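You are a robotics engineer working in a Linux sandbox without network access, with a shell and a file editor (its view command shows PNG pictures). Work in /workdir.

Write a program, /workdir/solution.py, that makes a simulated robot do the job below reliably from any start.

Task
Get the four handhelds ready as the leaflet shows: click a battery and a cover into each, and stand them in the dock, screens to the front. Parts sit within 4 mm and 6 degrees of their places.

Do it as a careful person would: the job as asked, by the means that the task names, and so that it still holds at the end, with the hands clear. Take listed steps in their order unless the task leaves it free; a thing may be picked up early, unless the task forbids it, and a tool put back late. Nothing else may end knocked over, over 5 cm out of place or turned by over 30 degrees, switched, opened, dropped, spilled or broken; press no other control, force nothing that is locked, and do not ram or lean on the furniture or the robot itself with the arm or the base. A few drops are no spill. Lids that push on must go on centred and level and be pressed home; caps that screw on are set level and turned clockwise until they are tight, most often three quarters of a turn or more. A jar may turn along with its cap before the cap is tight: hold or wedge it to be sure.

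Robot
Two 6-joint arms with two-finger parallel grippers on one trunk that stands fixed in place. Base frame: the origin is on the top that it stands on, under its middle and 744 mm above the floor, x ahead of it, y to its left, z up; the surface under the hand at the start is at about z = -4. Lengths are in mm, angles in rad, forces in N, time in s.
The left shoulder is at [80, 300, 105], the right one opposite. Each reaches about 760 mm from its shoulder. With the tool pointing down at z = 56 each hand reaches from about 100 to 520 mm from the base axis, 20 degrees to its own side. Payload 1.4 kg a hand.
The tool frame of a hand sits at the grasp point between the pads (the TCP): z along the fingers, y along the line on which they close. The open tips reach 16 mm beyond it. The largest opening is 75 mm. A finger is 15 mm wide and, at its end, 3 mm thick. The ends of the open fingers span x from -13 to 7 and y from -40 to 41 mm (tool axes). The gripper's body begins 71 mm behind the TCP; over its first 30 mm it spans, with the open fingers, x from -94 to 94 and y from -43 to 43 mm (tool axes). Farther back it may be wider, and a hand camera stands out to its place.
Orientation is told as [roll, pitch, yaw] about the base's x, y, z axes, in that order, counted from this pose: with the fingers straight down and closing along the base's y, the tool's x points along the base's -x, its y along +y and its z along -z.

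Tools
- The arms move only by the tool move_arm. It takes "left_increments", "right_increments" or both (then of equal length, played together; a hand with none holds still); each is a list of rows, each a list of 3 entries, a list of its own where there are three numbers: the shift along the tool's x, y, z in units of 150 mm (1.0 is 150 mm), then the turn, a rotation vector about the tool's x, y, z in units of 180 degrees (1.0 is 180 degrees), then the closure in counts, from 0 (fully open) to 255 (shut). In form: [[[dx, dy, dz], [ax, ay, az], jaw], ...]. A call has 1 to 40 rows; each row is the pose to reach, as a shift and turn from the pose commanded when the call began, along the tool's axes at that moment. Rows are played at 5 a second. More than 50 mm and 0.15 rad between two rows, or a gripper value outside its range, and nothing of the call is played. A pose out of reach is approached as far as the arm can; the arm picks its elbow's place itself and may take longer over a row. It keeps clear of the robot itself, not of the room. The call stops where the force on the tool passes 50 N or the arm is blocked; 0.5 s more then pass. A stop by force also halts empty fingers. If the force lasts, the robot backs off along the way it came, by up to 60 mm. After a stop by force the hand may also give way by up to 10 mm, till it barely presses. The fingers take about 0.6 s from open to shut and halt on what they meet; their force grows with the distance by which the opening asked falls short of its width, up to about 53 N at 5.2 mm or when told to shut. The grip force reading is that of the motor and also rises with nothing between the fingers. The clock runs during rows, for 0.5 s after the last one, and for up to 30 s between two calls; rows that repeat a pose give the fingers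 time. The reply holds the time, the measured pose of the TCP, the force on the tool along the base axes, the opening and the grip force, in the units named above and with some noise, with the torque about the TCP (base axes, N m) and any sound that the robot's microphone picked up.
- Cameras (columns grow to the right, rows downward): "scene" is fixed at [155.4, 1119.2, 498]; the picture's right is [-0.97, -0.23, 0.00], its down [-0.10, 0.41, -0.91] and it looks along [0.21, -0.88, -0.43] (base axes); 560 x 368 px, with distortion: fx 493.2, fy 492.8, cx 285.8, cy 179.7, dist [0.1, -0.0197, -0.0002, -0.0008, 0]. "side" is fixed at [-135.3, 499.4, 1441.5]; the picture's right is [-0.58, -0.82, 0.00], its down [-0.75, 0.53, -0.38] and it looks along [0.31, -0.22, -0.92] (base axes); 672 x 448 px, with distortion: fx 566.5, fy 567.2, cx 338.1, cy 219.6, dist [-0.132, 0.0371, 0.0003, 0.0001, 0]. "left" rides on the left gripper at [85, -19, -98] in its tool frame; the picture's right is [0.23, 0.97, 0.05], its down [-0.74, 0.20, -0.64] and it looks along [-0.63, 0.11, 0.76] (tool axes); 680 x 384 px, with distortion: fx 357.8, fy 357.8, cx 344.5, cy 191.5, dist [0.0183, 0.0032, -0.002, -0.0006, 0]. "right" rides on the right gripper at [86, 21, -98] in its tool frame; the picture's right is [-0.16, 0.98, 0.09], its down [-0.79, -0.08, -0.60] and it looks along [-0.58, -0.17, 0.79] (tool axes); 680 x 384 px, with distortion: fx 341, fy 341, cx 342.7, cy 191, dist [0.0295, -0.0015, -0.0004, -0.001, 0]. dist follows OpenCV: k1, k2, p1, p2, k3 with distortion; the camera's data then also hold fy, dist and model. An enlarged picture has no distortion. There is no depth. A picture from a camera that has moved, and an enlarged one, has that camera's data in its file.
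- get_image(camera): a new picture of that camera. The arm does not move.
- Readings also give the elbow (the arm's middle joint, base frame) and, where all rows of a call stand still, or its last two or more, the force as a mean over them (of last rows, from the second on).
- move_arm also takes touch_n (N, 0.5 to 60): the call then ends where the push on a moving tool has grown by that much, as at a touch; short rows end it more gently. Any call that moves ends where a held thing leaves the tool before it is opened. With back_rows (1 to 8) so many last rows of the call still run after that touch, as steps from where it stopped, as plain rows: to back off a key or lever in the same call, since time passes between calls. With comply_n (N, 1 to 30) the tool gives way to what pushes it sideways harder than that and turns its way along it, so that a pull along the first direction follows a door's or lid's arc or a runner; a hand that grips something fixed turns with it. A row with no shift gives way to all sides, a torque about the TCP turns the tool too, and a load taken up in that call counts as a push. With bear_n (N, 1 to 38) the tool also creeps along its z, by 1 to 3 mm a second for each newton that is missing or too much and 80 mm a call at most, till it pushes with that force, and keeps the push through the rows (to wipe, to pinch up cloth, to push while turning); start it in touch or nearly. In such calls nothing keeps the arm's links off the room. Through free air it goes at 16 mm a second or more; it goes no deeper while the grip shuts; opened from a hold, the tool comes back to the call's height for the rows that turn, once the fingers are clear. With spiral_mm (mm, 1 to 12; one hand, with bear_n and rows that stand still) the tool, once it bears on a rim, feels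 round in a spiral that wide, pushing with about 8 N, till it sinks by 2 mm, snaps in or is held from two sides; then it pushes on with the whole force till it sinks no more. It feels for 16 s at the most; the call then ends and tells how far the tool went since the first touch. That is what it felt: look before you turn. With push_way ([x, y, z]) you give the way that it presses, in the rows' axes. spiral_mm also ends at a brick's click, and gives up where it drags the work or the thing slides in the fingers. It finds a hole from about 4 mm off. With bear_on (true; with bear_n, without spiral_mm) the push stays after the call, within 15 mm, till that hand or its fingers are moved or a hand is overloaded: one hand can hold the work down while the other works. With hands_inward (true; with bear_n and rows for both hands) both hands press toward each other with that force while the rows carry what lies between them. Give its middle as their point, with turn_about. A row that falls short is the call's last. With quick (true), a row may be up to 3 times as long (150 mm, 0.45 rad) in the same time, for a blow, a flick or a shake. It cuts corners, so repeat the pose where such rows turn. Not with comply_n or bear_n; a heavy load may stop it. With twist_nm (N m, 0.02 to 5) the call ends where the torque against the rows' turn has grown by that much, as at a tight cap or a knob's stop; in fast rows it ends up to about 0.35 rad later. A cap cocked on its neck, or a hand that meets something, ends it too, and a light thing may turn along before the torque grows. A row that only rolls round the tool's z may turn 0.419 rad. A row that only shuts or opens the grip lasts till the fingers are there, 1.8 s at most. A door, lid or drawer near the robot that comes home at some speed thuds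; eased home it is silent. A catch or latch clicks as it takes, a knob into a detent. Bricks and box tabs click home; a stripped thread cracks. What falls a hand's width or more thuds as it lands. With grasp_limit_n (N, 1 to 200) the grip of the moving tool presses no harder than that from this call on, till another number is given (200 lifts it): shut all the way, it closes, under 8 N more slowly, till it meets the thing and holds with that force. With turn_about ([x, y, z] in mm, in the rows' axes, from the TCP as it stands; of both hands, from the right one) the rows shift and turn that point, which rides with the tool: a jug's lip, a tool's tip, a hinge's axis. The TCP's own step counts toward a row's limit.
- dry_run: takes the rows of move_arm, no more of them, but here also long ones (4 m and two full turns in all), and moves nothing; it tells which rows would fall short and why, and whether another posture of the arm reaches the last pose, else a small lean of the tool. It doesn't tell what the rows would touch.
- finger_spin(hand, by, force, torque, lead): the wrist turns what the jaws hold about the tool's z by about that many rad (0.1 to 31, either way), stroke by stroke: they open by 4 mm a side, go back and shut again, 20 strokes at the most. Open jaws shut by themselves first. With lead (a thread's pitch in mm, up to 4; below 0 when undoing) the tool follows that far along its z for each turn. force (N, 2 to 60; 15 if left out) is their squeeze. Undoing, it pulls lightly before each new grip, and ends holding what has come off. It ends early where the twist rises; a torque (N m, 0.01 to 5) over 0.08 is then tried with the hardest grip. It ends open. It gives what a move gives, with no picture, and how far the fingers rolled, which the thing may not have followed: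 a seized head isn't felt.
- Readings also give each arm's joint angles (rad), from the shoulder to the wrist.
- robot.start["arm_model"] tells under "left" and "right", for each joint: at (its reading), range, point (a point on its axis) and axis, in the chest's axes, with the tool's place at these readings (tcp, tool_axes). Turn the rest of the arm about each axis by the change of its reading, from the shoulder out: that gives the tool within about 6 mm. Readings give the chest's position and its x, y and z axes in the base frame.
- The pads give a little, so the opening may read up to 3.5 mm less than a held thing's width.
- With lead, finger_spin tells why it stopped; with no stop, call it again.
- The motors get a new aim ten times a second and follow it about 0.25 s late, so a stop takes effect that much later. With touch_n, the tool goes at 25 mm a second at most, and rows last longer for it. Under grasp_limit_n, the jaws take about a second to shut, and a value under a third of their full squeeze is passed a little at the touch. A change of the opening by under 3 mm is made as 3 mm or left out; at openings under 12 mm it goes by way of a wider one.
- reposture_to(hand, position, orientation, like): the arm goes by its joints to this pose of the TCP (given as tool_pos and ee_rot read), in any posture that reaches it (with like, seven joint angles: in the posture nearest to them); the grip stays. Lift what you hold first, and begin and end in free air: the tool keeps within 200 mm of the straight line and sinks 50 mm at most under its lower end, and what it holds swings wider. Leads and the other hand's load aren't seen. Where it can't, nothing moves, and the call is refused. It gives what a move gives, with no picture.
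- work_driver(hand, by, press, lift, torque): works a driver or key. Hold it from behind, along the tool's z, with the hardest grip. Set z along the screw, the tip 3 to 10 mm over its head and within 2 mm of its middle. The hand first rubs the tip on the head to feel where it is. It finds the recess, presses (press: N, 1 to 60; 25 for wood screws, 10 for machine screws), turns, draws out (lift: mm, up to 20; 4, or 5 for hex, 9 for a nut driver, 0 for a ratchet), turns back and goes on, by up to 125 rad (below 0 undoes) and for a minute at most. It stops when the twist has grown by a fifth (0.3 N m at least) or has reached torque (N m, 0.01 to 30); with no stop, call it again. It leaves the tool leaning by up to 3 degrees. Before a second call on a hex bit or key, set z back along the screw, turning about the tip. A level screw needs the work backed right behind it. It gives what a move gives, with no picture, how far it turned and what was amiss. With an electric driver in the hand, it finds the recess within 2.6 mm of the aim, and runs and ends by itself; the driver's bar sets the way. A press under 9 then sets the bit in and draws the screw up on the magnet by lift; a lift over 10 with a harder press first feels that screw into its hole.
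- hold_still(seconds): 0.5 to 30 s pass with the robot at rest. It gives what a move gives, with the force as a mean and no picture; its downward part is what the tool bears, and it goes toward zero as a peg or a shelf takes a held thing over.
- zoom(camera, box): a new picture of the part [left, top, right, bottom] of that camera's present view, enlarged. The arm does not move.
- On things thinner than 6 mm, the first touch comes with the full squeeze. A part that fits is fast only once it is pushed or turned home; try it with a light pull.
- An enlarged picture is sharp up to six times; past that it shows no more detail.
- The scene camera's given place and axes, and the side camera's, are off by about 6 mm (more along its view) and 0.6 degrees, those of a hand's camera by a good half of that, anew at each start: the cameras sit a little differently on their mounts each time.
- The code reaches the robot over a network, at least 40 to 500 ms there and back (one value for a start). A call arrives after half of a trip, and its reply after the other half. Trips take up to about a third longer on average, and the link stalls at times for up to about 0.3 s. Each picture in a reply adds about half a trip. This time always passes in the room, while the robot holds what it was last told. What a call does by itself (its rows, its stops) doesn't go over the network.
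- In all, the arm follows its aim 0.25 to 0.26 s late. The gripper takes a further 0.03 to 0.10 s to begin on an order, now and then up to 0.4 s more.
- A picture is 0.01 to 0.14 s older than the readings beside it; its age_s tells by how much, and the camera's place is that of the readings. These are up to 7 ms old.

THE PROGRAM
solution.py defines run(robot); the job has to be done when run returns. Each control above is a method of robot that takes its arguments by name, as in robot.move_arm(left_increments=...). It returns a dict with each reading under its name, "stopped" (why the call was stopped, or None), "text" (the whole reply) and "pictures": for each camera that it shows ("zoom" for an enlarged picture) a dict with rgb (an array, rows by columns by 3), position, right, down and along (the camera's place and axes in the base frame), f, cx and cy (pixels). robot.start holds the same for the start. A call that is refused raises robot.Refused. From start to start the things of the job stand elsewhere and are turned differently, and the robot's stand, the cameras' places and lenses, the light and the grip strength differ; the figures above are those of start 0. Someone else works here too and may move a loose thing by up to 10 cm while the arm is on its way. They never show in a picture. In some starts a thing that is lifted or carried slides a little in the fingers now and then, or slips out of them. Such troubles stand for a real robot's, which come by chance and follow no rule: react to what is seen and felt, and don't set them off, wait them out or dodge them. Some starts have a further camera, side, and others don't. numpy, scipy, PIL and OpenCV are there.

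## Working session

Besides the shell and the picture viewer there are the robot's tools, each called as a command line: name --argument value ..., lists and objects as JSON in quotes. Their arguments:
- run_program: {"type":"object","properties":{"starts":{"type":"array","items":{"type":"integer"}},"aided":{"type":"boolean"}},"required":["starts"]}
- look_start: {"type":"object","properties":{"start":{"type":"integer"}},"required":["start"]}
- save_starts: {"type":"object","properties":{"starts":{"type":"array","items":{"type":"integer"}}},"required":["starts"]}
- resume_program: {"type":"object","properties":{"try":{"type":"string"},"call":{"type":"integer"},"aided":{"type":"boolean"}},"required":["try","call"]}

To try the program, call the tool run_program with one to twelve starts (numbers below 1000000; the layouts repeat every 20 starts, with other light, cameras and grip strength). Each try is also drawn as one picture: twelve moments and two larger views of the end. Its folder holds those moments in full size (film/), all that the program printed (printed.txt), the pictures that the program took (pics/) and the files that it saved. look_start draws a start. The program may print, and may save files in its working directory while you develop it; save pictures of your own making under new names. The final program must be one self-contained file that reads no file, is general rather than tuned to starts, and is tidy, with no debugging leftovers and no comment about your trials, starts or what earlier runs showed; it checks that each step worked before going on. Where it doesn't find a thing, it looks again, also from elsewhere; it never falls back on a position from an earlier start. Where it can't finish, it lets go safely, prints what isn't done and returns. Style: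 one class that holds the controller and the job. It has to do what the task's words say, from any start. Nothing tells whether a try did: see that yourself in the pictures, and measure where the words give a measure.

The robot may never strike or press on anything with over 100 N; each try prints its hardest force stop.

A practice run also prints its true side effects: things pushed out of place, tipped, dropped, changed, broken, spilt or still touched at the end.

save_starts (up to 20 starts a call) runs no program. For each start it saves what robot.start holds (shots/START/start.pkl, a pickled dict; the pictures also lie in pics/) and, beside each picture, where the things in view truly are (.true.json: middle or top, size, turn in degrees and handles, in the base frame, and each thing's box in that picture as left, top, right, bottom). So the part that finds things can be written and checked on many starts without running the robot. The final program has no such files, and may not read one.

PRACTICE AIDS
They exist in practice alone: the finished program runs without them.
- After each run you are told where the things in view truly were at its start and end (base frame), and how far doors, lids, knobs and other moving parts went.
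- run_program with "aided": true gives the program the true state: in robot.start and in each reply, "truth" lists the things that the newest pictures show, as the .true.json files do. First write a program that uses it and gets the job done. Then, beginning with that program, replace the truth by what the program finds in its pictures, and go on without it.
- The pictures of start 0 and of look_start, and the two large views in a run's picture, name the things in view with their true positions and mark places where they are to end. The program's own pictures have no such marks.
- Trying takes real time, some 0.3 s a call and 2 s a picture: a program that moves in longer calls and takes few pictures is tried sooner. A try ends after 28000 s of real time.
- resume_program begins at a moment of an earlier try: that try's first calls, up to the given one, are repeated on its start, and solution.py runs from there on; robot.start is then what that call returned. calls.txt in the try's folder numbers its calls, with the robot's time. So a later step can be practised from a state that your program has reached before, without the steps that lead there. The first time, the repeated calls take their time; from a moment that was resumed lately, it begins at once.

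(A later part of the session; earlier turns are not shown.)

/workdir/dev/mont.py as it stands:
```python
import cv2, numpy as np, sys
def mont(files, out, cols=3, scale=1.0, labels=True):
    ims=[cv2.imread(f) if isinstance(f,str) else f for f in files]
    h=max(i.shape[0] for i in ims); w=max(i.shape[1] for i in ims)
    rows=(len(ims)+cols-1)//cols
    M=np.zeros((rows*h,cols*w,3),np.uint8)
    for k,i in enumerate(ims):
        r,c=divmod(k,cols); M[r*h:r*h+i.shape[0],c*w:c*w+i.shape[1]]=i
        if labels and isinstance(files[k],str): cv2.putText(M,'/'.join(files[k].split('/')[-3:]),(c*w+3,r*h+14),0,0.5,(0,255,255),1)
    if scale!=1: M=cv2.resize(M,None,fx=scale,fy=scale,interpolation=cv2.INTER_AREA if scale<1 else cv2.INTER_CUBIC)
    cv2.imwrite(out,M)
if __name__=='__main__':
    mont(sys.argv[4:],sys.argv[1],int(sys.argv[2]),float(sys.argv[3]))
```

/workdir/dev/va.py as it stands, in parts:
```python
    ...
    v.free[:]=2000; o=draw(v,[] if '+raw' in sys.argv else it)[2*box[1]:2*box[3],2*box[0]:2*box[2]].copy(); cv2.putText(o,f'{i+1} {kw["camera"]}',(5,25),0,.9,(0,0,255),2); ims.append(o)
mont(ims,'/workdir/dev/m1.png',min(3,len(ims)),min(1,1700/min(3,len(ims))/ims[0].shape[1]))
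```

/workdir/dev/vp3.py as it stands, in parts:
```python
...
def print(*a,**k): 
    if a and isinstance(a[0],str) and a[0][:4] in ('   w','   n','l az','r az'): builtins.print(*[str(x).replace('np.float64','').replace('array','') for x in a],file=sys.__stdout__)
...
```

run_program --starts '[112,113,114,115,116,117,118,119,121,122,123,125]'

```text
start 112: the program ran to its end; ended at 736 s after 530 calls; force stops 0; side effects: none; picture: runs/031_start112/film.png
truly, at the start (base frame, mm): charging dock middle [459.0, 13.0, 26.0], turned -105.0 degrees; handheld middle [242.0, 168.0, 12.0], turned 78.0 degrees; handheld middle [242.0, 72.0, 12.0], turned 70.0 degrees; handheld middle [242.0, -22.0, 12.0], turned -87.0 degrees; handheld middle [241.0, -117.0, 12.0], turned 96.0 degrees; battery middle [249.0, 391.0, 10.0], turned -124.0 degrees; battery cover middle [223.0, -241.0, 7.0], turned -176.0 degrees; battery middle [264.0, 298.0, 7.0], turned -86.0 degrees; battery cover middle [230.0, -315.0, 7.0], turned 83.0 degrees; battery middle [345.0, 375.0, 7.0], turned -96.0 degrees; battery cover middle [325.0, -235.0, 7.0], turned 149.0 degrees; battery middle [324.0, 305.0, 7.0], turned 6.0 degrees; battery cover middle [313.0, -325.0, 7.0], turned 72.0 degrees; battery tray middle [298.0, 336.0, 2.0], turned -97.0 degrees; cover tray middle [270.0, -277.0, 3.0], turned -96.0 degrees; leaflet middle [555.0, 458.0, 131.0], turned -102.0 degrees
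truly, at the end (base frame, mm): charging dock middle [459.0, 13.0, 26.0], turned -105.0 degrees; handheld middle [438.0, -105.0, 92.0], turned 75.0 degrees; handheld middle [459.0, -28.0, 92.0], turned 75.0 degrees; handheld middle [501.0, 126.0, 92.0], turned 75.0 degrees; handheld middle [480.0, 48.0, 92.0], turned 75.0 degrees; battery middle [490.0, 46.0, 90.0], turned 75.0 degrees; battery cover middle [495.0, 44.0, 88.0], turned 75.0 degrees; battery middle [448.0, -108.0, 90.0], turned 75.0 degrees; battery cover middle [453.0, -109.0, 88.0], turned 75.0 degrees; battery middle [511.0, 123.0, 90.0], turned 75.0 degrees; battery cover middle [516.0, 122.0, 88.0], turned -105.0 degrees; battery middle [469.0, -31.0, 90.0], turned 75.0 degrees; battery cover middle [474.0, -32.0, 88.0], turned -105.0 degrees; battery tray middle [298.0, 336.0, 2.0], turned -97.0 degrees; cover tray middle [270.0, -277.0, 3.0], turned -95.0 degrees; teal t-shirt middle [253.0, -533.0, 37.0], its own corners (two of the hem, then the upper outer ends) [[243.0, -498.0, 3.0], [228.0, -520.0, 3.0], [266.0, -607.0, 2.0], [193.0, -429.0, 2.0]], the middle of its top edge [285.0, -481.0, 4.0], 19% lying open
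Setback: a battery is no longer at its place.
All four handhelds stand in the dock.

start 113: the program ran to its end; ended at 697 s after 560 calls; force stops 0; side effects: none; picture: runs/031_start113/film.png
truly, at the start (base frame, mm): charging dock middle [424.0, 186.0, 26.0], turned -82.0 degrees; handheld middle [240.0, 294.0, 10.0], turned 98.0 degrees; handheld middle [252.0, 213.0, 10.0], turned 96.0 degrees; handheld middle [269.0, 133.0, 10.0], turned -82.0 degrees; handheld middle [274.0, 53.0, 10.0], turned 108.0 degrees; battery middle [188.0, 480.0, 6.0], turned -90.0 degrees; battery cover middle [260.0, -95.0, 5.0], turned 1.0 degrees; battery middle [210.0, 406.0, 6.0], turned -118.0 degrees; battery cover middle [276.0, -177.0, 5.0], turned 107.0 degrees; battery middle [256.0, 521.0, 6.0], turned 166.0 degrees; battery cover middle [351.0, -90.0, 5.0], turned -73.0 degrees; battery middle [283.0, 454.0, 6.0], turned -33.0 degrees; battery cover middle [354.0, -175.0, 5.0], turned 180.0 degrees; teal t-shirt middle [335.0, -401.0, 35.0], its own corners (two of the hem, then the upper outer ends) [[319.0, -368.0, 1.0], [308.0, -393.0, 1.0], [361.0, -471.0, 0.0], [256.0, -310.0, 0.0]], the middle of its top edge [357.0, -343.0, 2.0], 19% lying open; returns basket middle [329.0, -396.0, 17.0], turned -83.0 degrees; folded orange t-shirt middle [612.0, -348.0, 55.0], turned -83.0 degrees
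truly, at the end (base frame, mm): charging dock middle [423.0, 185.0, 26.0], turned -82.0 degrees; handheld middle [453.0, 63.0, 94.0], turned 98.0 degrees; handheld middle [441.0, 146.0, 94.0], turned 98.0 degrees; handheld middle [429.0, 228.0, 94.0], turned 98.0 degrees; handheld middle [417.0, 311.0, 94.0], turned 98.0 degrees; battery middle [440.0, 230.0, 92.0], turned 98.0 degrees; battery cover middle [469.0, 66.0, 90.0], turned -82.0 degrees; battery middle [428.0, 312.0, 92.0], turned 98.0 degrees; battery cover middle [457.0, 149.0, 90.0], turned 98.0 degrees; battery middle [451.0, 148.0, 92.0], turned 98.0 degrees; battery cover middle [445.0, 230.0, 90.0], turned -82.0 degrees; battery middle [463.0, 65.0, 92.0], turned 98.0 degrees; battery cover middle [433.0, 313.0, 91.0], turned 98.0 degrees; teal t-shirt middle [335.0, -401.0, 35.0], its own corners (two of the hem, then the upper outer ends) [[319.0, -368.0, 1.0], [308.0, -393.0, 1.0], [361.0, -471.0, 0.0], [256.0, -310.0, 0.0]], the middle of its top edge [357.0, -343.0, 2.0], 19% lying open; battery tray middle [231.0, 466.0, 0.0], turned -67.0 degrees; returns basket middle [329.0, -396.0, 17.0], turned -83.0 degrees
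Setback: the right arm has no free way.
All four handhelds stand in the dock.

start 114: the program ran to its end; ended at 822 s after 535 calls; force stops 1, the hardest at 50 N; side effects: none; picture: runs/031_start114/film.png
truly, at the start (base frame, mm): charging dock middle [451.0, 0.0, 30.0], turned -94.0 degrees; handheld middle [278.0, 131.0, 14.0], turned -103.0 degrees; handheld middle [276.0, 47.0, 14.0], turned 89.0 degrees; handheld middle [270.0, -28.0, 14.0], turned 92.0 degrees; handheld middle [273.0, -122.0, 14.0], turned 89.0 degrees; battery middle [234.0, 352.0, 10.0], turned 102.0 degrees; battery cover middle [261.0, -242.0, 9.0], turned 92.0 degrees; battery middle [271.0, 268.0, 10.0], turned 99.0 degrees; battery cover middle [249.0, -322.0, 9.0], turned -82.0 degrees; battery middle [324.0, 360.0, 10.0], turned 96.0 degrees; battery cover middle [361.0, -257.0, 9.0], turned -115.0 degrees; battery middle [338.0, 294.0, 10.0], turned 103.0 degrees; battery cover middle [339.0, -334.0, 9.0], turned 155.0 degrees; cover tray middle [299.0, -290.0, 5.0], turned -100.0 degrees; battery tray middle [292.0, 321.0, 4.0], turned -72.0 degrees; leaflet middle [590.0, 426.0, 136.0], turned -91.0 degrees
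truly, at the end (base frame, mm): charging dock middle [451.0, 0.0, 30.0], turned -94.0 degrees; handheld middle [460.0, -43.0, 99.0], turned 86.0 degrees; handheld middle [454.0, -127.0, 99.0], turned 86.0 degrees; handheld middle [465.0, 41.0, 99.0], turned 86.0 degrees; handheld middle [471.0, 125.0, 99.0], turned 86.0 degrees; battery middle [470.0, -43.0, 97.0], turned 86.0 degrees; battery cover middle [487.0, 124.0, 95.0], turned 86.0 degrees; battery middle [476.0, 40.0, 96.0], turned 86.0 degrees; battery cover middle [481.0, 40.0, 95.0], turned -93.0 degrees; battery middle [482.0, 125.0, 96.0], turned 86.0 degrees; battery cover middle [470.0, -128.0, 96.0], turned -94.0 degrees; battery middle [465.0, -127.0, 97.0], turned 86.0 degrees; battery cover middle [476.0, -44.0, 96.0], turned 86.0 degrees; battery tray middle [292.0, 321.0, 4.0], turned -72.0 degrees; cover tray middle [298.0, -289.0, 5.0], turned -100.0 degrees; teal t-shirt middle [277.0, -553.0, 39.0], its own corners (two of the hem, then the upper outer ends) [[266.0, -518.0, 5.0], [252.0, -541.0, 5.0], [293.0, -627.0, 4.0], [213.0, -452.0, 4.0]], the middle of its top edge [308.0, -500.0, 6.0], 19% lying open
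Setback: a battery is no longer at its place.
All four handhelds stand in the dock.

start 115: the program ran to its end; ended at 715 s after 584 calls; force stops 0; side effects: none; picture: runs/031_start115/film.png
truly, at the start (base frame, mm): charging dock middle [452.0, 75.0, 28.0], turned -72.0 degrees; handheld middle [231.0, 179.0, 13.0], turned 99.0 degrees; handheld middle [233.0, 106.0, 13.0], turned 90.0 degrees; handheld middle [242.0, -3.0, 13.0], turned 99.0 degrees; handheld middle [244.0, -82.0, 13.0], turned 93.0 degrees; battery middle [213.0, 417.0, 9.0], turned 2.0 degrees; battery cover middle [264.0, -225.0, 8.0], turned 83.0 degrees; battery middle [188.0, 344.0, 9.0], turned 78.0 degrees; battery cover middle [249.0, -313.0, 8.0], turned 75.0 degrees; battery middle [285.0, 410.0, 9.0], turned -110.0 degrees; battery cover middle [346.0, -215.0, 8.0], turned -37.0 degrees; battery middle [276.0, 350.0, 9.0], turned -94.0 degrees; battery cover middle [355.0, -295.0, 8.0], turned -78.0 degrees; cover tray middle [298.0, -260.0, 4.0], turned -90.0 degrees; leaflet middle [459.0, 498.0, 126.0], turned -80.0 degrees; battery tray middle [246.0, 379.0, 4.0], turned -93.0 degrees
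truly, at the end (base frame, mm): charging dock middle [452.0, 75.0, 28.0], turned -72.0 degrees; handheld middle [501.0, -35.0, 94.0], turned 108.0 degrees; handheld middle [476.0, 41.0, 94.0], turned 108.0 degrees; handheld middle [425.0, 192.0, 94.0], turned 108.0 degrees; handheld middle [451.0, 116.0, 94.0], turned 108.0 degrees; battery middle [435.0, 195.0, 92.0], turned 108.0 degrees; battery cover middle [516.0, -31.0, 91.0], turned -71.0 degrees; battery middle [511.0, -32.0, 92.0], turned 108.0 degrees; battery cover middle [465.0, 121.0, 91.0], turned 108.0 degrees; battery middle [460.0, 119.0, 92.0], turned 109.0 degrees; battery cover middle [490.0, 46.0, 91.0], turned 109.0 degrees; battery cover middle [440.0, 197.0, 91.0], turned -72.0 degrees; battery tray middle [246.0, 379.0, 4.0], turned -93.0 degrees; cover tray middle [297.0, -256.0, 4.0], turned -91.0 degrees; teal t-shirt middle [330.0, -503.0, 39.0], its own corners (two of the hem, then the upper outer ends) [[315.0, -470.0, 5.0], [303.0, -495.0, 5.0], [354.0, -574.0, 4.0], [254.0, -410.0, 4.0]], the middle of its top edge [354.0, -447.0, 6.0], 19% lying open; returns basket middle [325.0, -498.0, 23.0], turned -85.0 degrees
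Setback: the left arm has no free way.
Setback: the left arm has no free way.
Setback: the left arm has no free way.
Setback: the left arm has no free way.
All four handhelds stand in the dock.

start 116: the program ran to its end; ended at 730 s after 550 calls; force stops 0; side effects: none; picture: runs/031_start116/film.png
truly, at the start (base frame, mm): charging dock middle [481.0, 128.0, 23.0], turned -87.0 degrees; handheld middle [277.0, 258.0, 8.0], turned -95.0 degrees; handheld middle [274.0, 181.0, 8.0], turned 88.0 degrees; handheld middle [271.0, 103.0, 8.0], turned 88.0 degrees; handheld middle [275.0, 12.0, 8.0], turned 90.0 degrees; battery middle [232.0, 464.0, 4.0], turned -14.0 degrees; battery cover middle [275.0, -152.0, 3.0], turned 16.0 degrees; battery middle [255.0, 386.0, 4.0], turned 49.0 degrees; battery cover middle [295.0, -223.0, 3.0], turned 111.0 degrees; battery middle [317.0, 467.0, 4.0], turned 101.0 degrees; battery cover middle [380.0, -118.0, 3.0], turned -102.0 degrees; battery middle [328.0, 395.0, 4.0], turned 114.0 degrees; battery cover middle [396.0, -203.0, 3.0], turned 42.0 degrees; teal t-shirt middle [334.0, -450.0, 34.0], its own corners (two of the hem, then the upper outer ends) [[321.0, -417.0, -1.0], [308.0, -441.0, -1.0], [356.0, -522.0, -1.0], [263.0, -354.0, -1.0]], the middle of its top edge [361.0, -395.0, 1.0], 19% lying open; cover tray middle [328.0, -173.0, -1.0], turned -81.0 degrees; returns basket middle [329.0, -445.0, 16.0], turned -88.0 degrees
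truly, at the end (base frame, mm): charging dock middle [481.0, 128.0, 23.0], turned -87.0 degrees; handheld middle [495.0, 89.0, 89.0], turned 93.0 degrees; handheld middle [498.0, 8.0, 89.0], turned 93.0 degrees; handheld middle [491.0, 169.0, 89.0], turned 93.0 degrees; handheld middle [486.0, 250.0, 89.0], turned 93.0 degrees; battery middle [505.0, 90.0, 87.0], turned 95.0 degrees; battery cover middle [510.0, 90.0, 86.0], turned -87.0 degrees; battery middle [501.0, 169.0, 87.0], turned 93.0 degrees; battery cover middle [506.0, 170.0, 86.0], turned -87.0 degrees; battery middle [496.0, 250.0, 87.0], turned 93.0 degrees; battery cover middle [513.0, 9.0, 86.0], turned -87.0 degrees; battery middle [508.0, 9.0, 87.0], turned 93.0 degrees; battery cover middle [501.0, 251.0, 86.0], turned 93.0 degrees; battery tray middle [281.0, 431.0, -2.0], turned -79.0 degrees; teal t-shirt middle [334.0, -450.0, 34.0], its own corners (two of the hem, then the upper outer ends) [[321.0, -417.0, -1.0], [308.0, -441.0, -1.0], [356.0, -522.0, -1.0], [263.0, -354.0, -1.0]], the middle of its top edge [361.0, -395.0, 1.0], 19% lying open; returns basket middle [329.0, -445.0, 16.0], turned -88.0 degrees
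All four handhelds stand in the dock.

start 117: the program ran to its end; ended at 773 s after 570 calls; force stops 0; side effects: none; picture: runs/031_start117/film.png
truly, at the start (base frame, mm): charging dock middle [455.0, 42.0, 20.0], turned -100.0 degrees; handheld middle [224.0, 172.0, 5.0], turned 95.0 degrees; handheld middle [246.0, 92.0, 5.0], turned -88.0 degrees; handheld middle [256.0, 7.0, 5.0], turned -106.0 degrees; handheld middle [271.0, -95.0, 5.0], turned 94.0 degrees; battery middle [180.0, 358.0, 1.0], turned 5.0 degrees; battery cover middle [266.0, -246.0, 0.0], turned 122.0 degrees; battery middle [209.0, 290.0, 1.0], turned -109.0 degrees; battery cover middle [255.0, -341.0, 0.0], turned 90.0 degrees; battery middle [280.0, 350.0, 1.0], turned -101.0 degrees; battery cover middle [356.0, -241.0, 0.0], turned -78.0 degrees; battery middle [286.0, 287.0, 1.0], turned 102.0 degrees; battery cover middle [363.0, -323.0, 0.0], turned 48.0 degrees; cover tray middle [310.0, -286.0, -4.0], turned -85.0 degrees; battery tray middle [248.0, 319.0, -5.0], turned -86.0 degrees; leaflet middle [511.0, 481.0, 131.0], turned -85.0 degrees
truly, at the end (base frame, mm): charging dock middle [455.0, 42.0, 20.0], turned -100.0 degrees; handheld middle [459.0, 1.0, 85.0], turned 80.0 degrees; handheld middle [446.0, -78.0, 85.0], turned 80.0 degrees; handheld middle [473.0, 80.0, 85.0], turned 80.0 degrees; handheld middle [486.0, 158.0, 85.0], turned 80.0 degrees; battery middle [456.0, -79.0, 83.0], turned 80.0 degrees; battery cover middle [474.0, -1.0, 82.0], turned -100.0 degrees; battery middle [470.0, 0.0, 83.0], turned 80.0 degrees; battery cover middle [461.0, -80.0, 82.0], turned -100.0 degrees; battery middle [496.0, 157.0,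 83.0], turned 80.0 degrees; battery cover middle [488.0, 77.0, 82.0], turned 80.0 degrees; battery middle [483.0, 78.0, 83.0], turned 81.0 degrees; battery cover middle [501.0, 156.0, 82.0], turned 80.0 degrees; battery tray middle [251.0, 318.0, -5.0], turned -87.0 degrees; cover tray middle [311.0, -288.0, -4.0], turned -85.0 degrees; teal t-shirt middle [335.0, -540.0, 31.0], its own corners (two of the hem, then the upper outer ends) [[320.0, -508.0, -4.0], [308.0, -532.0, -4.0], [361.0, -611.0, -4.0], [258.0, -449.0, -4.0]], the middle of its top edge [358.0, -483.0, -2.0], 19% lying open
Setback: a battery slipped out of the fingers.
Setback: a battery is no longer at its place.
All four handhelds stand in the dock.

start 118: the program ran to its end; ended at 821 s after 612 calls; force stops 1, the hardest at 52 N; side effects: none; picture: runs/031_start118/film.png
truly, at the start (base frame, mm): charging dock middle [443.0, 184.0, 20.0], turned -76.0 degrees; handheld middle [230.0, 272.0, 5.0], turned 87.0 degrees; handheld middle [246.0, 183.0, 5.0], turned 90.0 degrees; handheld middle [263.0, 86.0, 5.0], turned 112.0 degrees; handheld middle [282.0, 4.0, 5.0], turned 100.0 degrees; battery middle [164.0, 465.0, 1.0], turned -58.0 degrees; battery cover middle [270.0, -125.0, 0.0], turned 176.0 degrees; battery middle [179.0, 390.0, 1.0], turned 83.0 degrees; battery cover middle [273.0, -214.0, 0.0], turned -162.0 degrees; battery middle [246.0, 467.0, 1.0], turned 89.0 degrees; battery cover middle [365.0, -116.0, 0.0], turned 62.0 degrees; battery middle [267.0, 411.0, 1.0], turned 82.0 degrees; battery cover middle [376.0, -191.0, 0.0], turned -78.0 degrees; teal t-shirt middle [344.0, -421.0, 31.0], its own corners (two of the hem, then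 the upper outer ends) [[328.0, -388.0, -4.0], [317.0, -413.0, -4.0], [370.0, -491.0, -4.0], [265.0, -330.0, -4.0]], the middle of its top edge [366.0, -364.0, -2.0], 19% lying open; returns basket middle [338.0, -416.0, 13.0], turned -83.0 degrees; cover tray middle [317.0, -161.0, -4.0], turned -84.0 degrees
truly, at the end (base frame, mm): charging dock middle [443.0, 183.0, 20.0], turned -76.0 degrees; handheld middle [464.0, 147.0, 87.0], turned 104.0 degrees; handheld middle [484.0, 68.0, 87.0], turned 104.0 degrees; handheld middle [424.0, 305.0, 87.0], turned 104.0 degrees; handheld middle [444.0, 226.0, 87.0], turned 104.0 degrees; battery middle [434.0, 308.0, 85.0], turned 105.0 degrees; battery cover middle [499.0, 72.0, 84.0], turned -76.0 degrees; battery middle [494.0, 71.0, 85.0], turned 104.0 degrees; battery cover middle [459.0, 230.0, 84.0], turned 104.0 degrees; battery middle [454.0, 228.0, 85.0], turned 104.0 degrees; battery cover middle [479.0, 151.0, 84.0], turned -76.0 degrees; battery middle [475.0, 150.0, 85.0], turned 104.0 degrees; battery cover middle [439.0, 309.0, 84.0], turned -76.0 degrees; battery tray middle [215.0, 438.0, -4.0], turned -87.0 degrees; teal t-shirt middle [344.0, -421.0, 31.0], its own corners (two of the hem, then the upper outer ends) [[328.0, -388.0, -4.0], [317.0, -413.0, -4.0], [370.0, -491.0, -4.0], [265.0, -330.0, -4.0]], the middle of its top edge [366.0, -364.0, -2.0], 19% lying open; returns basket middle [338.0, -416.0, 13.0], turned -83.0 degrees
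Setback: a handheld without battery is no longer at its place.
Setback: a handheld without battery is no longer at its place.
Setback: a handheld without battery is no longer at its place.
Setback: a handheld without battery is no longer at its place.
Setback: the left arm has no free way.
Setback: the left arm was stopped: stopped in row 4 (left hand): the force on the tool passed its limit at 52 N (the readings are from after the stop); the commanded pose is now the measured one.
All four handhelds stand in the dock.

start 119: the program ran to its end; ended at 678 s after 511 calls; force stops 0; side effects: none; picture: runs/031_start119/film.png
truly, at the start (base frame, mm): charging dock middle [465.0, 7.0, 24.0], turned -91.0 degrees; handheld middle [300.0, 152.0, 9.0], turned 81.0 degrees; handheld middle [272.0, 77.0, 9.0], turned 72.0 degrees; handheld middle [265.0, 0.0, 9.0], turned 84.0 degrees; handheld middle [240.0, -74.0, 9.0], turned 74.0 degrees; battery middle [263.0, 380.0, 5.0], turned 32.0 degrees; battery cover middle [238.0, -226.0, 4.0], turned 83.0 degrees; battery middle [276.0, 293.0, 5.0], turned 22.0 degrees; battery cover middle [227.0, -315.0, 4.0], turned 167.0 degrees; battery middle [330.0, 396.0, 5.0], turned -99.0 degrees; battery cover middle [339.0, -263.0, 4.0], turned 98.0 degrees; battery middle [343.0, 322.0, 5.0], turned -120.0 degrees; battery cover middle [336.0, -335.0, 4.0], turned -6.0 degrees; cover tray middle [283.0, -287.0, 0.0], turned -97.0 degrees; battery tray middle [297.0, 341.0, -1.0], turned -78.0 degrees; leaflet middle [568.0, 430.0, 125.0], turned -101.0 degrees
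truly, at the end (base frame, mm): charging dock middle [464.0, 7.0, 24.0], turned -91.0 degrees; handheld middle [474.0, -113.0, 89.0], turned 89.0 degrees; handheld middle [475.0, -33.0, 89.0], turned 89.0 degrees; handheld middle [476.0, 46.0, 89.0], turned 89.0 degrees; handheld middle [477.0, 126.0, 89.0], turned 89.0 degrees; battery middle [485.0, -33.0, 87.0], turned 89.0 degrees; battery cover middle [491.0, 46.0, 86.0], turned 89.0 degrees; battery middle [484.0, -113.0, 87.0], turned 89.0 degrees; battery cover middle [490.0, -33.0, 86.0], turned -91.0 degrees; battery middle [486.0, 46.0, 87.0], turned 89.0 degrees; battery cover middle [492.0, 126.0, 86.0], turned 89.0 degrees; battery middle [487.0, 126.0, 87.0], turned 89.0 degrees; battery cover middle [489.0, -113.0, 86.0], turned 89.0 degrees; battery tray middle [297.0, 341.0, -1.0], turned -78.0 degrees; cover tray middle [283.0, -287.0, 0.0], turned -97.0 degrees; teal t-shirt middle [271.0, -545.0, 34.0], its own corners (two of the hem, then the upper outer ends) [[260.0, -511.0, 0.0], [246.0, -534.0, 0.0], [287.0, -619.0, 0.0], [207.0, -444.0, -1.0]], the middle of its top edge [302.0, -492.0, 2.0], 19% lying open
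All four handhelds stand in the dock.

start 121: the program ran to its end; ended at 787 s after 545 calls; force stops 0; side effects: none; picture: runs/031_start121/film.png
truly, at the start (base frame, mm): charging dock middle [481.0, 155.0, 23.0], turned -96.0 degrees; handheld middle [284.0, 241.0, 9.0], turned 92.0 degrees; handheld middle [278.0, 175.0, 9.0], turned 93.0 degrees; handheld middle [281.0, 94.0, 9.0], turned 93.0 degrees; handheld middle [285.0, 12.0, 9.0], turned -73.0 degrees; battery middle [222.0, 457.0, 5.0], turned 24.0 degrees; battery cover middle [254.0, -124.0, 3.0], turned 72.0 degrees; battery middle [254.0, 386.0, 5.0], turned 70.0 degrees; battery cover middle [266.0, -205.0, 3.0], turned -179.0 degrees; battery middle [306.0, 473.0, 5.0], turned -79.0 degrees; battery cover middle [347.0, -134.0, 3.0], turned 0.0 degrees; battery middle [322.0, 416.0, 5.0], turned 115.0 degrees; battery cover middle [347.0, -207.0, 3.0], turned 91.0 degrees; teal t-shirt middle [305.0, -428.0, 34.0], its own corners (two of the hem, then the upper outer ends) [[292.0, -394.0, 0.0], [278.0, -418.0, 0.0], [324.0, -501.0, -1.0], [235.0, -331.0, -1.0]], the middle of its top edge [332.0, -374.0, 2.0], 19% lying open; returns basket middle [299.0, -423.0, 18.0], turned -89.0 degrees; cover tray middle [292.0, -168.0, -1.0], turned -90.0 degrees
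truly, at the end (base frame, mm): charging dock middle [480.0, 155.0, 23.0], turned -96.0 degrees; handheld middle [496.0, 193.0, 87.0], turned 84.0 degrees; handheld middle [480.0, 37.0, 87.0], turned 84.0 degrees; handheld middle [488.0, 115.0, 87.0], turned 84.0 degrees; handheld middle [503.0, 271.0, 87.0], turned 84.0 degrees; battery middle [505.0, 192.0, 85.0], turned 84.0 degrees; battery cover middle [510.0, 191.0, 84.0], turned 84.0 degrees; battery middle [498.0, 114.0, 85.0], turned 84.0 degrees; battery cover middle [495.0, 36.0, 84.0], turned -95.0 degrees; battery middle [513.0, 270.0, 85.0], turned 84.0 degrees; battery cover middle [518.0, 269.0, 84.0], turned 84.0 degrees; battery middle [490.0, 36.0, 85.0], turned 84.0 degrees; battery cover middle [503.0, 113.0, 84.0], turned 84.0 degrees; teal t-shirt middle [305.0, -428.0, 34.0], its own corners (two of the hem, then the upper outer ends) [[292.0, -394.0, 0.0], [278.0, -418.0, 0.0], [324.0, -501.0, -1.0], [235.0, -331.0, -1.0]], the middle of its top edge [332.0, -374.0, 2.0], 19% lying open; battery tray middle [272.0, 432.0, 0.0], turned -73.0 degrees; returns basket middle [299.0, -423.0, 18.0], turned -89.0 degrees
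All four handhelds stand in the dock.

start 122: the program ran to its end; ended at 832 s after 534 calls; force stops 0; side effects: none; picture: runs/031_start122/film.png
truly, at the start (base frame, mm): charging dock middle [500.0, 92.0, 24.0], turned -71.0 degrees; handheld middle [280.0, 185.0, 8.0], turned -90.0 degrees; handheld middle [285.0, 86.0, 8.0], turned 98.0 degrees; handheld middle [296.0, 0.0, 8.0], turned 104.0 degrees; handheld middle [302.0, -76.0, 8.0], turned -77.0 degrees; battery middle [234.0, 383.0, 5.0], turned 10.0 degrees; battery cover middle [321.0, -192.0, 3.0], turned -175.0 degrees; battery middle [238.0, 320.0, 5.0], turned 93.0 degrees; battery cover middle [309.0, -273.0, 3.0], turned -97.0 degrees; battery middle [307.0, 418.0, 5.0], turned -22.0 degrees; battery cover middle [405.0, -191.0, 3.0], turned -66.0 degrees; battery middle [332.0, 355.0, 5.0], turned 110.0 degrees; battery cover middle [407.0, -281.0, 3.0], turned 98.0 degrees; cover tray middle [354.0, -234.0, -1.0], turned -88.0 degrees; battery tray middle [267.0, 374.0, -1.0], turned -73.0 degrees; teal t-shirt middle [376.0, -490.0, 34.0], its own corners (two of the hem, then the upper outer ends) [[360.0, -457.0, 0.0], [349.0, -482.0, 0.0], [401.0, -561.0, -1.0], [299.0, -398.0, -1.0]], the middle of its top edge [399.0, -434.0, 1.0], 19% lying open
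truly, at the end (base frame, mm): charging dock middle [500.0, 92.0, 24.0], turned -71.0 degrees; handheld middle [550.0, -20.0, 90.0], turned 109.0 degrees; handheld middle [524.0, 57.0, 90.0], turned 109.0 degrees; handheld middle [498.0, 134.0, 90.0], turned 109.0 degrees; handheld middle [472.0, 210.0, 90.0], turned 109.0 degrees; battery middle [560.0, -16.0, 88.0], turned 109.0 degrees; battery cover middle [565.0, -15.0, 86.0], turned 109.0 degrees; battery middle [508.0, 138.0, 88.0], turned 109.0 degrees; battery cover middle [487.0, 215.0, 86.0], turned 109.0 degrees; battery middle [482.0, 214.0, 88.0], turned 108.0 degrees; battery cover middle [539.0, 62.0, 86.0], turned -71.0 degrees; battery middle [534.0, 60.0, 88.0], turned 109.0 degrees; battery cover middle [512.0, 139.0, 86.0], turned 109.0 degrees; battery tray middle [265.0, 373.0, -1.0], turned -72.0 degrees; cover tray middle [354.0, -234.0, -1.0], turned -88.0 degrees; teal t-shirt middle [376.0, -490.0, 34.0], its own corners (two of the hem, then the upper outer ends) [[360.0, -457.0, 0.0], [349.0, -482.0, 0.0], [401.0, -561.0, -1.0], [299.0, -398.0, -1.0]], the middle of its top edge [399.0, -434.0, 1.0], 19% lying open
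All four handhelds stand in the dock.

start 123: the program ran to its end; ended at 714 s after 552 calls; force stops 0; side effects: none; picture: runs/031_start123/film.png
truly, at the start (base frame, mm): charging dock middle [457.0, 53.0, 22.0], turned -89.0 degrees; handheld middle [273.0, 197.0, 6.0], turned -99.0 degrees; handheld middle [271.0, 121.0, 6.0], turned 80.0 degrees; handheld middle [273.0, 28.0, 6.0], turned 85.0 degrees; handheld middle [266.0, -49.0, 6.0], turned 91.0 degrees; battery middle [233.0, 393.0, 2.0], turned 104.0 degrees; battery cover middle [251.0, -210.0, 1.0], turned 74.0 degrees; battery middle [234.0, 321.0, 2.0], turned 96.0 degrees; battery cover middle [257.0, -299.0, 1.0], turned 53.0 degrees; battery middle [339.0, 380.0, 2.0], turned 61.0 degrees; battery cover middle [340.0, -215.0, 1.0], turned 90.0 degrees; battery middle [321.0, 310.0, 2.0], turned 96.0 degrees; battery cover middle [365.0, -294.0, 1.0], turned -150.0 degrees; cover tray middle [299.0, -254.0, -4.0], turned -85.0 degrees; battery tray middle [282.0, 353.0, -4.0], turned -95.0 degrees; leaflet middle [529.0, 472.0, 127.0], turned -85.0 degrees
truly, at the end (base frame, mm): charging dock middle [457.0, 53.0, 22.0], turned -89.0 degrees; handheld middle [470.0, 12.0, 90.0], turned 91.0 degrees; handheld middle [472.0, -71.0, 90.0], turned 91.0 degrees; handheld middle [468.0, 94.0, 90.0], turned 91.0 degrees; handheld middle [465.0, 177.0, 90.0], turned 91.0 degrees; battery middle [482.0, -71.0, 87.0], turned 91.0 degrees; battery cover middle [485.0, 12.0, 86.0], turned -89.0 degrees; battery middle [480.0, 12.0, 87.0], turned 91.0 degrees; battery cover middle [481.0, 178.0, 86.0], turned 92.0 degrees; battery middle [476.0, 177.0, 87.0],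 turned 92.0 degrees; battery cover middle [483.0, 95.0, 86.0], turned 91.0 degrees; battery middle [478.0, 95.0, 87.0], turned 91.0 degrees; battery cover middle [488.0, -71.0, 86.0], turned 92.0 degrees; battery tray middle [282.0, 353.0, -4.0], turned -95.0 degrees; cover tray middle [299.0, -254.0, -4.0], turned -85.0 degrees; teal t-shirt middle [326.0, -515.0, 31.0], its own corners (two of the hem, then the upper outer ends) [[311.0, -482.0, -3.0], [299.0, -506.0, -3.0], [349.0, -586.0, -4.0], [252.0, -421.0, -4.0]], the middle of its top edge [351.0, -459.0, -2.0], 19% lying open
All four handhelds stand in the dock.

start 125: the program ran to its end; ended at 697 s after 566 calls; force stops 0; side effects: none; picture: runs/031_start125/film.png
truly, at the start (base frame, mm): charging dock middle [493.0, 42.0, 23.0], turned -88.0 degrees; handheld middle [290.0, 193.0, 9.0], turned 93.0 degrees; handheld middle [300.0, 115.0, 9.0], turned 89.0 degrees; handheld middle [299.0, 28.0, 9.0], turned 93.0 degrees; handheld middle [308.0, -51.0, 9.0], turned 82.0 degrees; battery middle [256.0, 411.0, 5.0], turned 135.0 degrees; battery cover middle [288.0, -198.0, 3.0], turned 86.0 degrees; battery middle [266.0, 334.0, 5.0], turned 96.0 degrees; battery cover middle [299.0, -285.0, 3.0], turned 14.0 degrees; battery middle [351.0, 418.0, 5.0], turned -145.0 degrees; battery cover middle [371.0, -175.0, 3.0], turned -2.0 degrees; battery middle [342.0, 345.0, 5.0], turned 116.0 degrees; battery cover middle [366.0, -266.0, 3.0], turned 109.0 degrees; cover tray middle [334.0, -232.0, -1.0], turned -86.0 degrees; battery tray middle [302.0, 375.0, -1.0], turned -83.0 degrees; teal t-shirt middle [343.0, -513.0, 35.0], its own corners (two of the hem,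 then the upper outer ends) [[329.0, -479.0, 0.0], [316.0, -503.0, 0.0], [363.0, -585.0, 0.0], [272.0, -416.0, 0.0]], the middle of its top edge [369.0, -458.0, 2.0], 19% lying open
truly, at the end (base frame, mm): charging dock middle [493.0, 42.0, 23.0], turned -88.0 degrees; handheld middle [510.0, -77.0, 89.0], turned 92.0 degrees; handheld middle [506.0, 3.0, 89.0], turned 92.0 degrees; handheld middle [503.0, 82.0, 89.0], turned 92.0 degrees; handheld middle [500.0, 161.0, 89.0], turned 92.0 degrees; battery middle [520.0, -77.0, 87.0], turned 92.0 degrees; battery cover middle [518.0, 83.0, 86.0], turned 92.0 degrees; battery middle [516.0, 3.0, 87.0], turned 92.0 degrees; battery cover middle [522.0, 3.0, 86.0], turned 92.0 degrees; battery middle [511.0, 162.0, 87.0], turned 92.0 degrees; battery middle [514.0, 83.0, 87.0], turned 92.0 degrees; battery cover middle [525.0, -77.0, 86.0], turned -88.0 degrees; battery tray middle [302.0, 375.0, -1.0], turned -83.0 degrees; cover tray middle [335.0, -232.0, -1.0], turned -86.0 degrees; teal t-shirt middle [343.0, -513.0, 35.0], its own corners (two of the hem, then the upper outer ends) [[329.0, -479.0, 0.0], [316.0, -503.0, 0.0], [363.0, -585.0, 0.0], [272.0, -416.0, 0.0]], the middle of its top edge [369.0, -458.0, 2.0], 19% lying open; returns basket middle [337.0, -507.0, 18.0], turned -88.0 degrees
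Setback: a battery is no longer at its place.
All four handhelds stand in the dock.
```

```bash
cd /workdir; cp solution.py old/solution_031.py; ls runs/031_start118 runs/031_start118/film | head -30 | xargs; ls runs/031_start118/pics | wc -l; ls runs/031_start118/pics | tail -4 | xargs; head -5 runs/031_start118/calls.txt | cut -c1-200; grep -n -i -B6 -A3 "stop\|force" runs/031_start118/calls.txt | cut -c1-170 | head -40
```

```text
runs/031_start118: calls.txt film film.png pics printed.txt solution.py runs/031_start118/film: 00_0s.png 01_23s.png 02_56s.png 03_102s.png 04_147s.png 05_184s.png 06_269s.png 07_335s.png 08_463s.png 09_574s.png 10_752s.png 11_821s.png
336
655_left.json 655_left.png 660_left.json 660_left.png
1 0.1 s dry_run
2 2.4 s move_arm
3 2.5 s get_image
4 2.8 s dry_run
5 4.9 s move_arm
```

View /workdir/runs/031_start118/film.png

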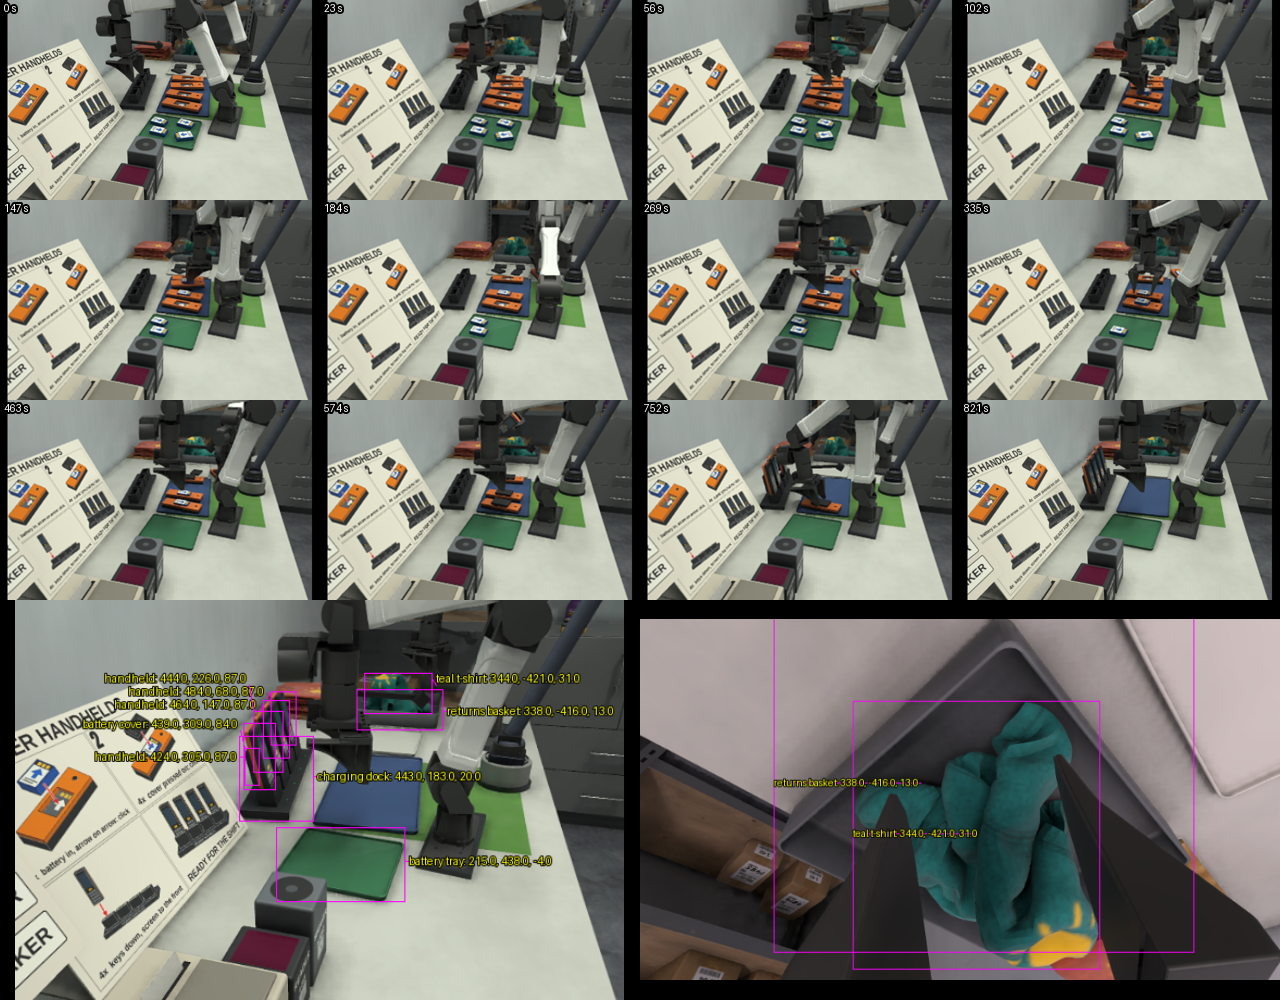

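```bash
cd /workdir; cat > dev/pm.py <<'E'
# pm.py run lo hi : montage of a clean run's own pictures
import sys,glob,cv2,os
from mont import mont
fs=[f for f in sorted(glob.glob(f'/workdir/runs/{sys.argv[1]}/pics/*.png')) if int(sys.argv[2])<=int(os.path.basename(f)[:3])<=int(sys.argv[3])]
ims=[]
for f in fs:
    o=cv2.resize(cv2.imread(f),(680,384)); cv2.putText(o,os.path.basename(f)[:5],(5,50),0,1.8,(0,0,255),4); ims.append(o)
n=min(7,len(ims)) if len(ims)>12 else min(4,len(ims)); mont(ims,'/workdir/dev/m1.png',n,1700/n/680); print(len(ims))
E
cd dev; python pm.py 031_start118 130 290; grep -c move_arm ../runs/031_start118/calls.txt; tail -2 ../runs/031_start118/calls.txt
```

```text
34
338
611 817.9 s dry_run
612 821.3 s move_arm
```

View /workdir/dev/m1.png

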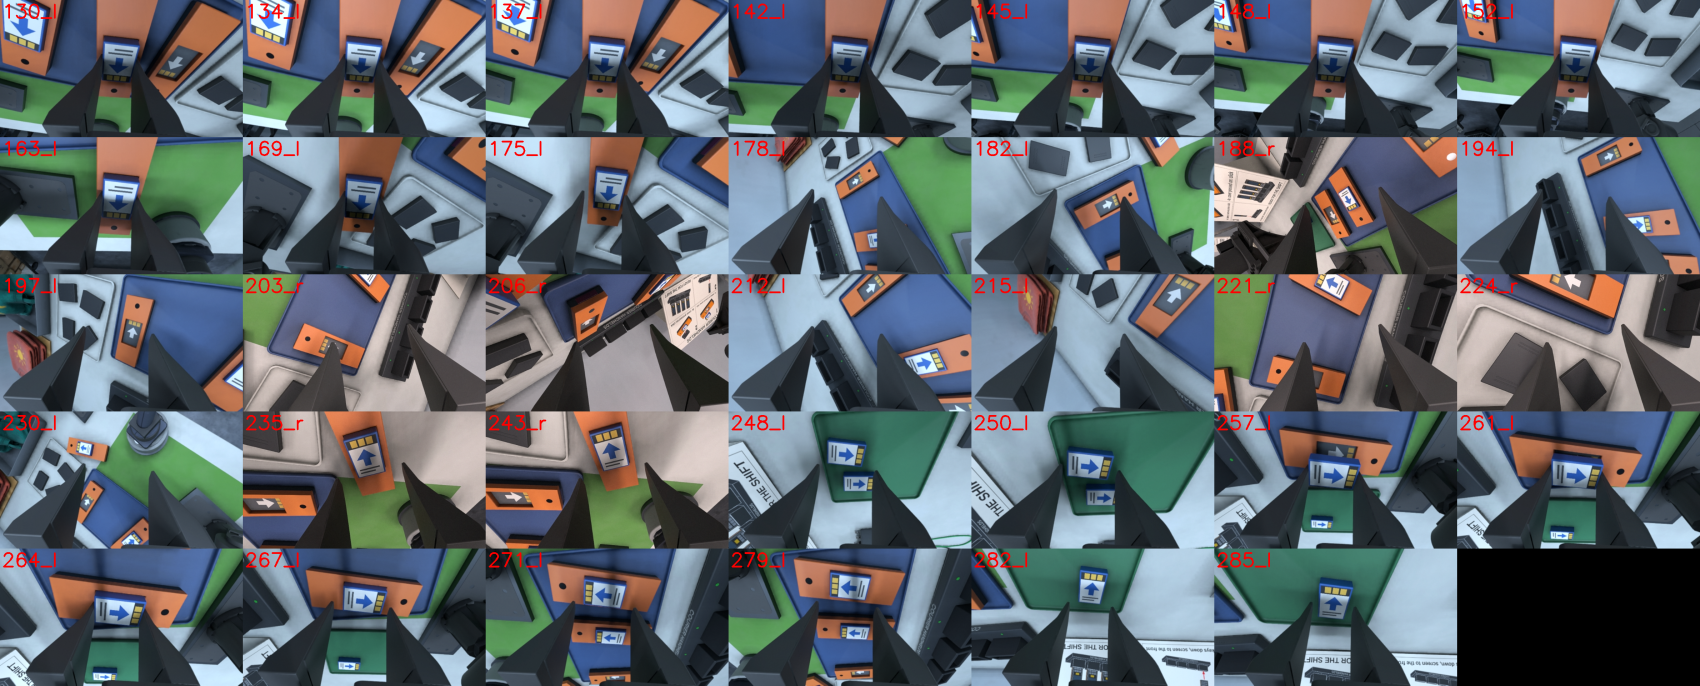

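```bash
cd /workdir/dev; python pm.py 031_start118 100 131; sed -n '96,124p' ../runs/031_start118/calls.txt | awk '{printf "%s:%s ",$1,substr($4,1,3)}'
```

```text
8
96:dry 97:mov 98:get 99:mov 100:get 101:mov 102:mov 103:get 104:mov 105:mov 106:mov 107:get 108:mov 109:mov 110:get 111:mov 112:mov 113:mov 114:get 115:mov 116:mov 117:get 118:mov 119:dry 120:mov 121:get 122:dry 123:mov 124:get 
```

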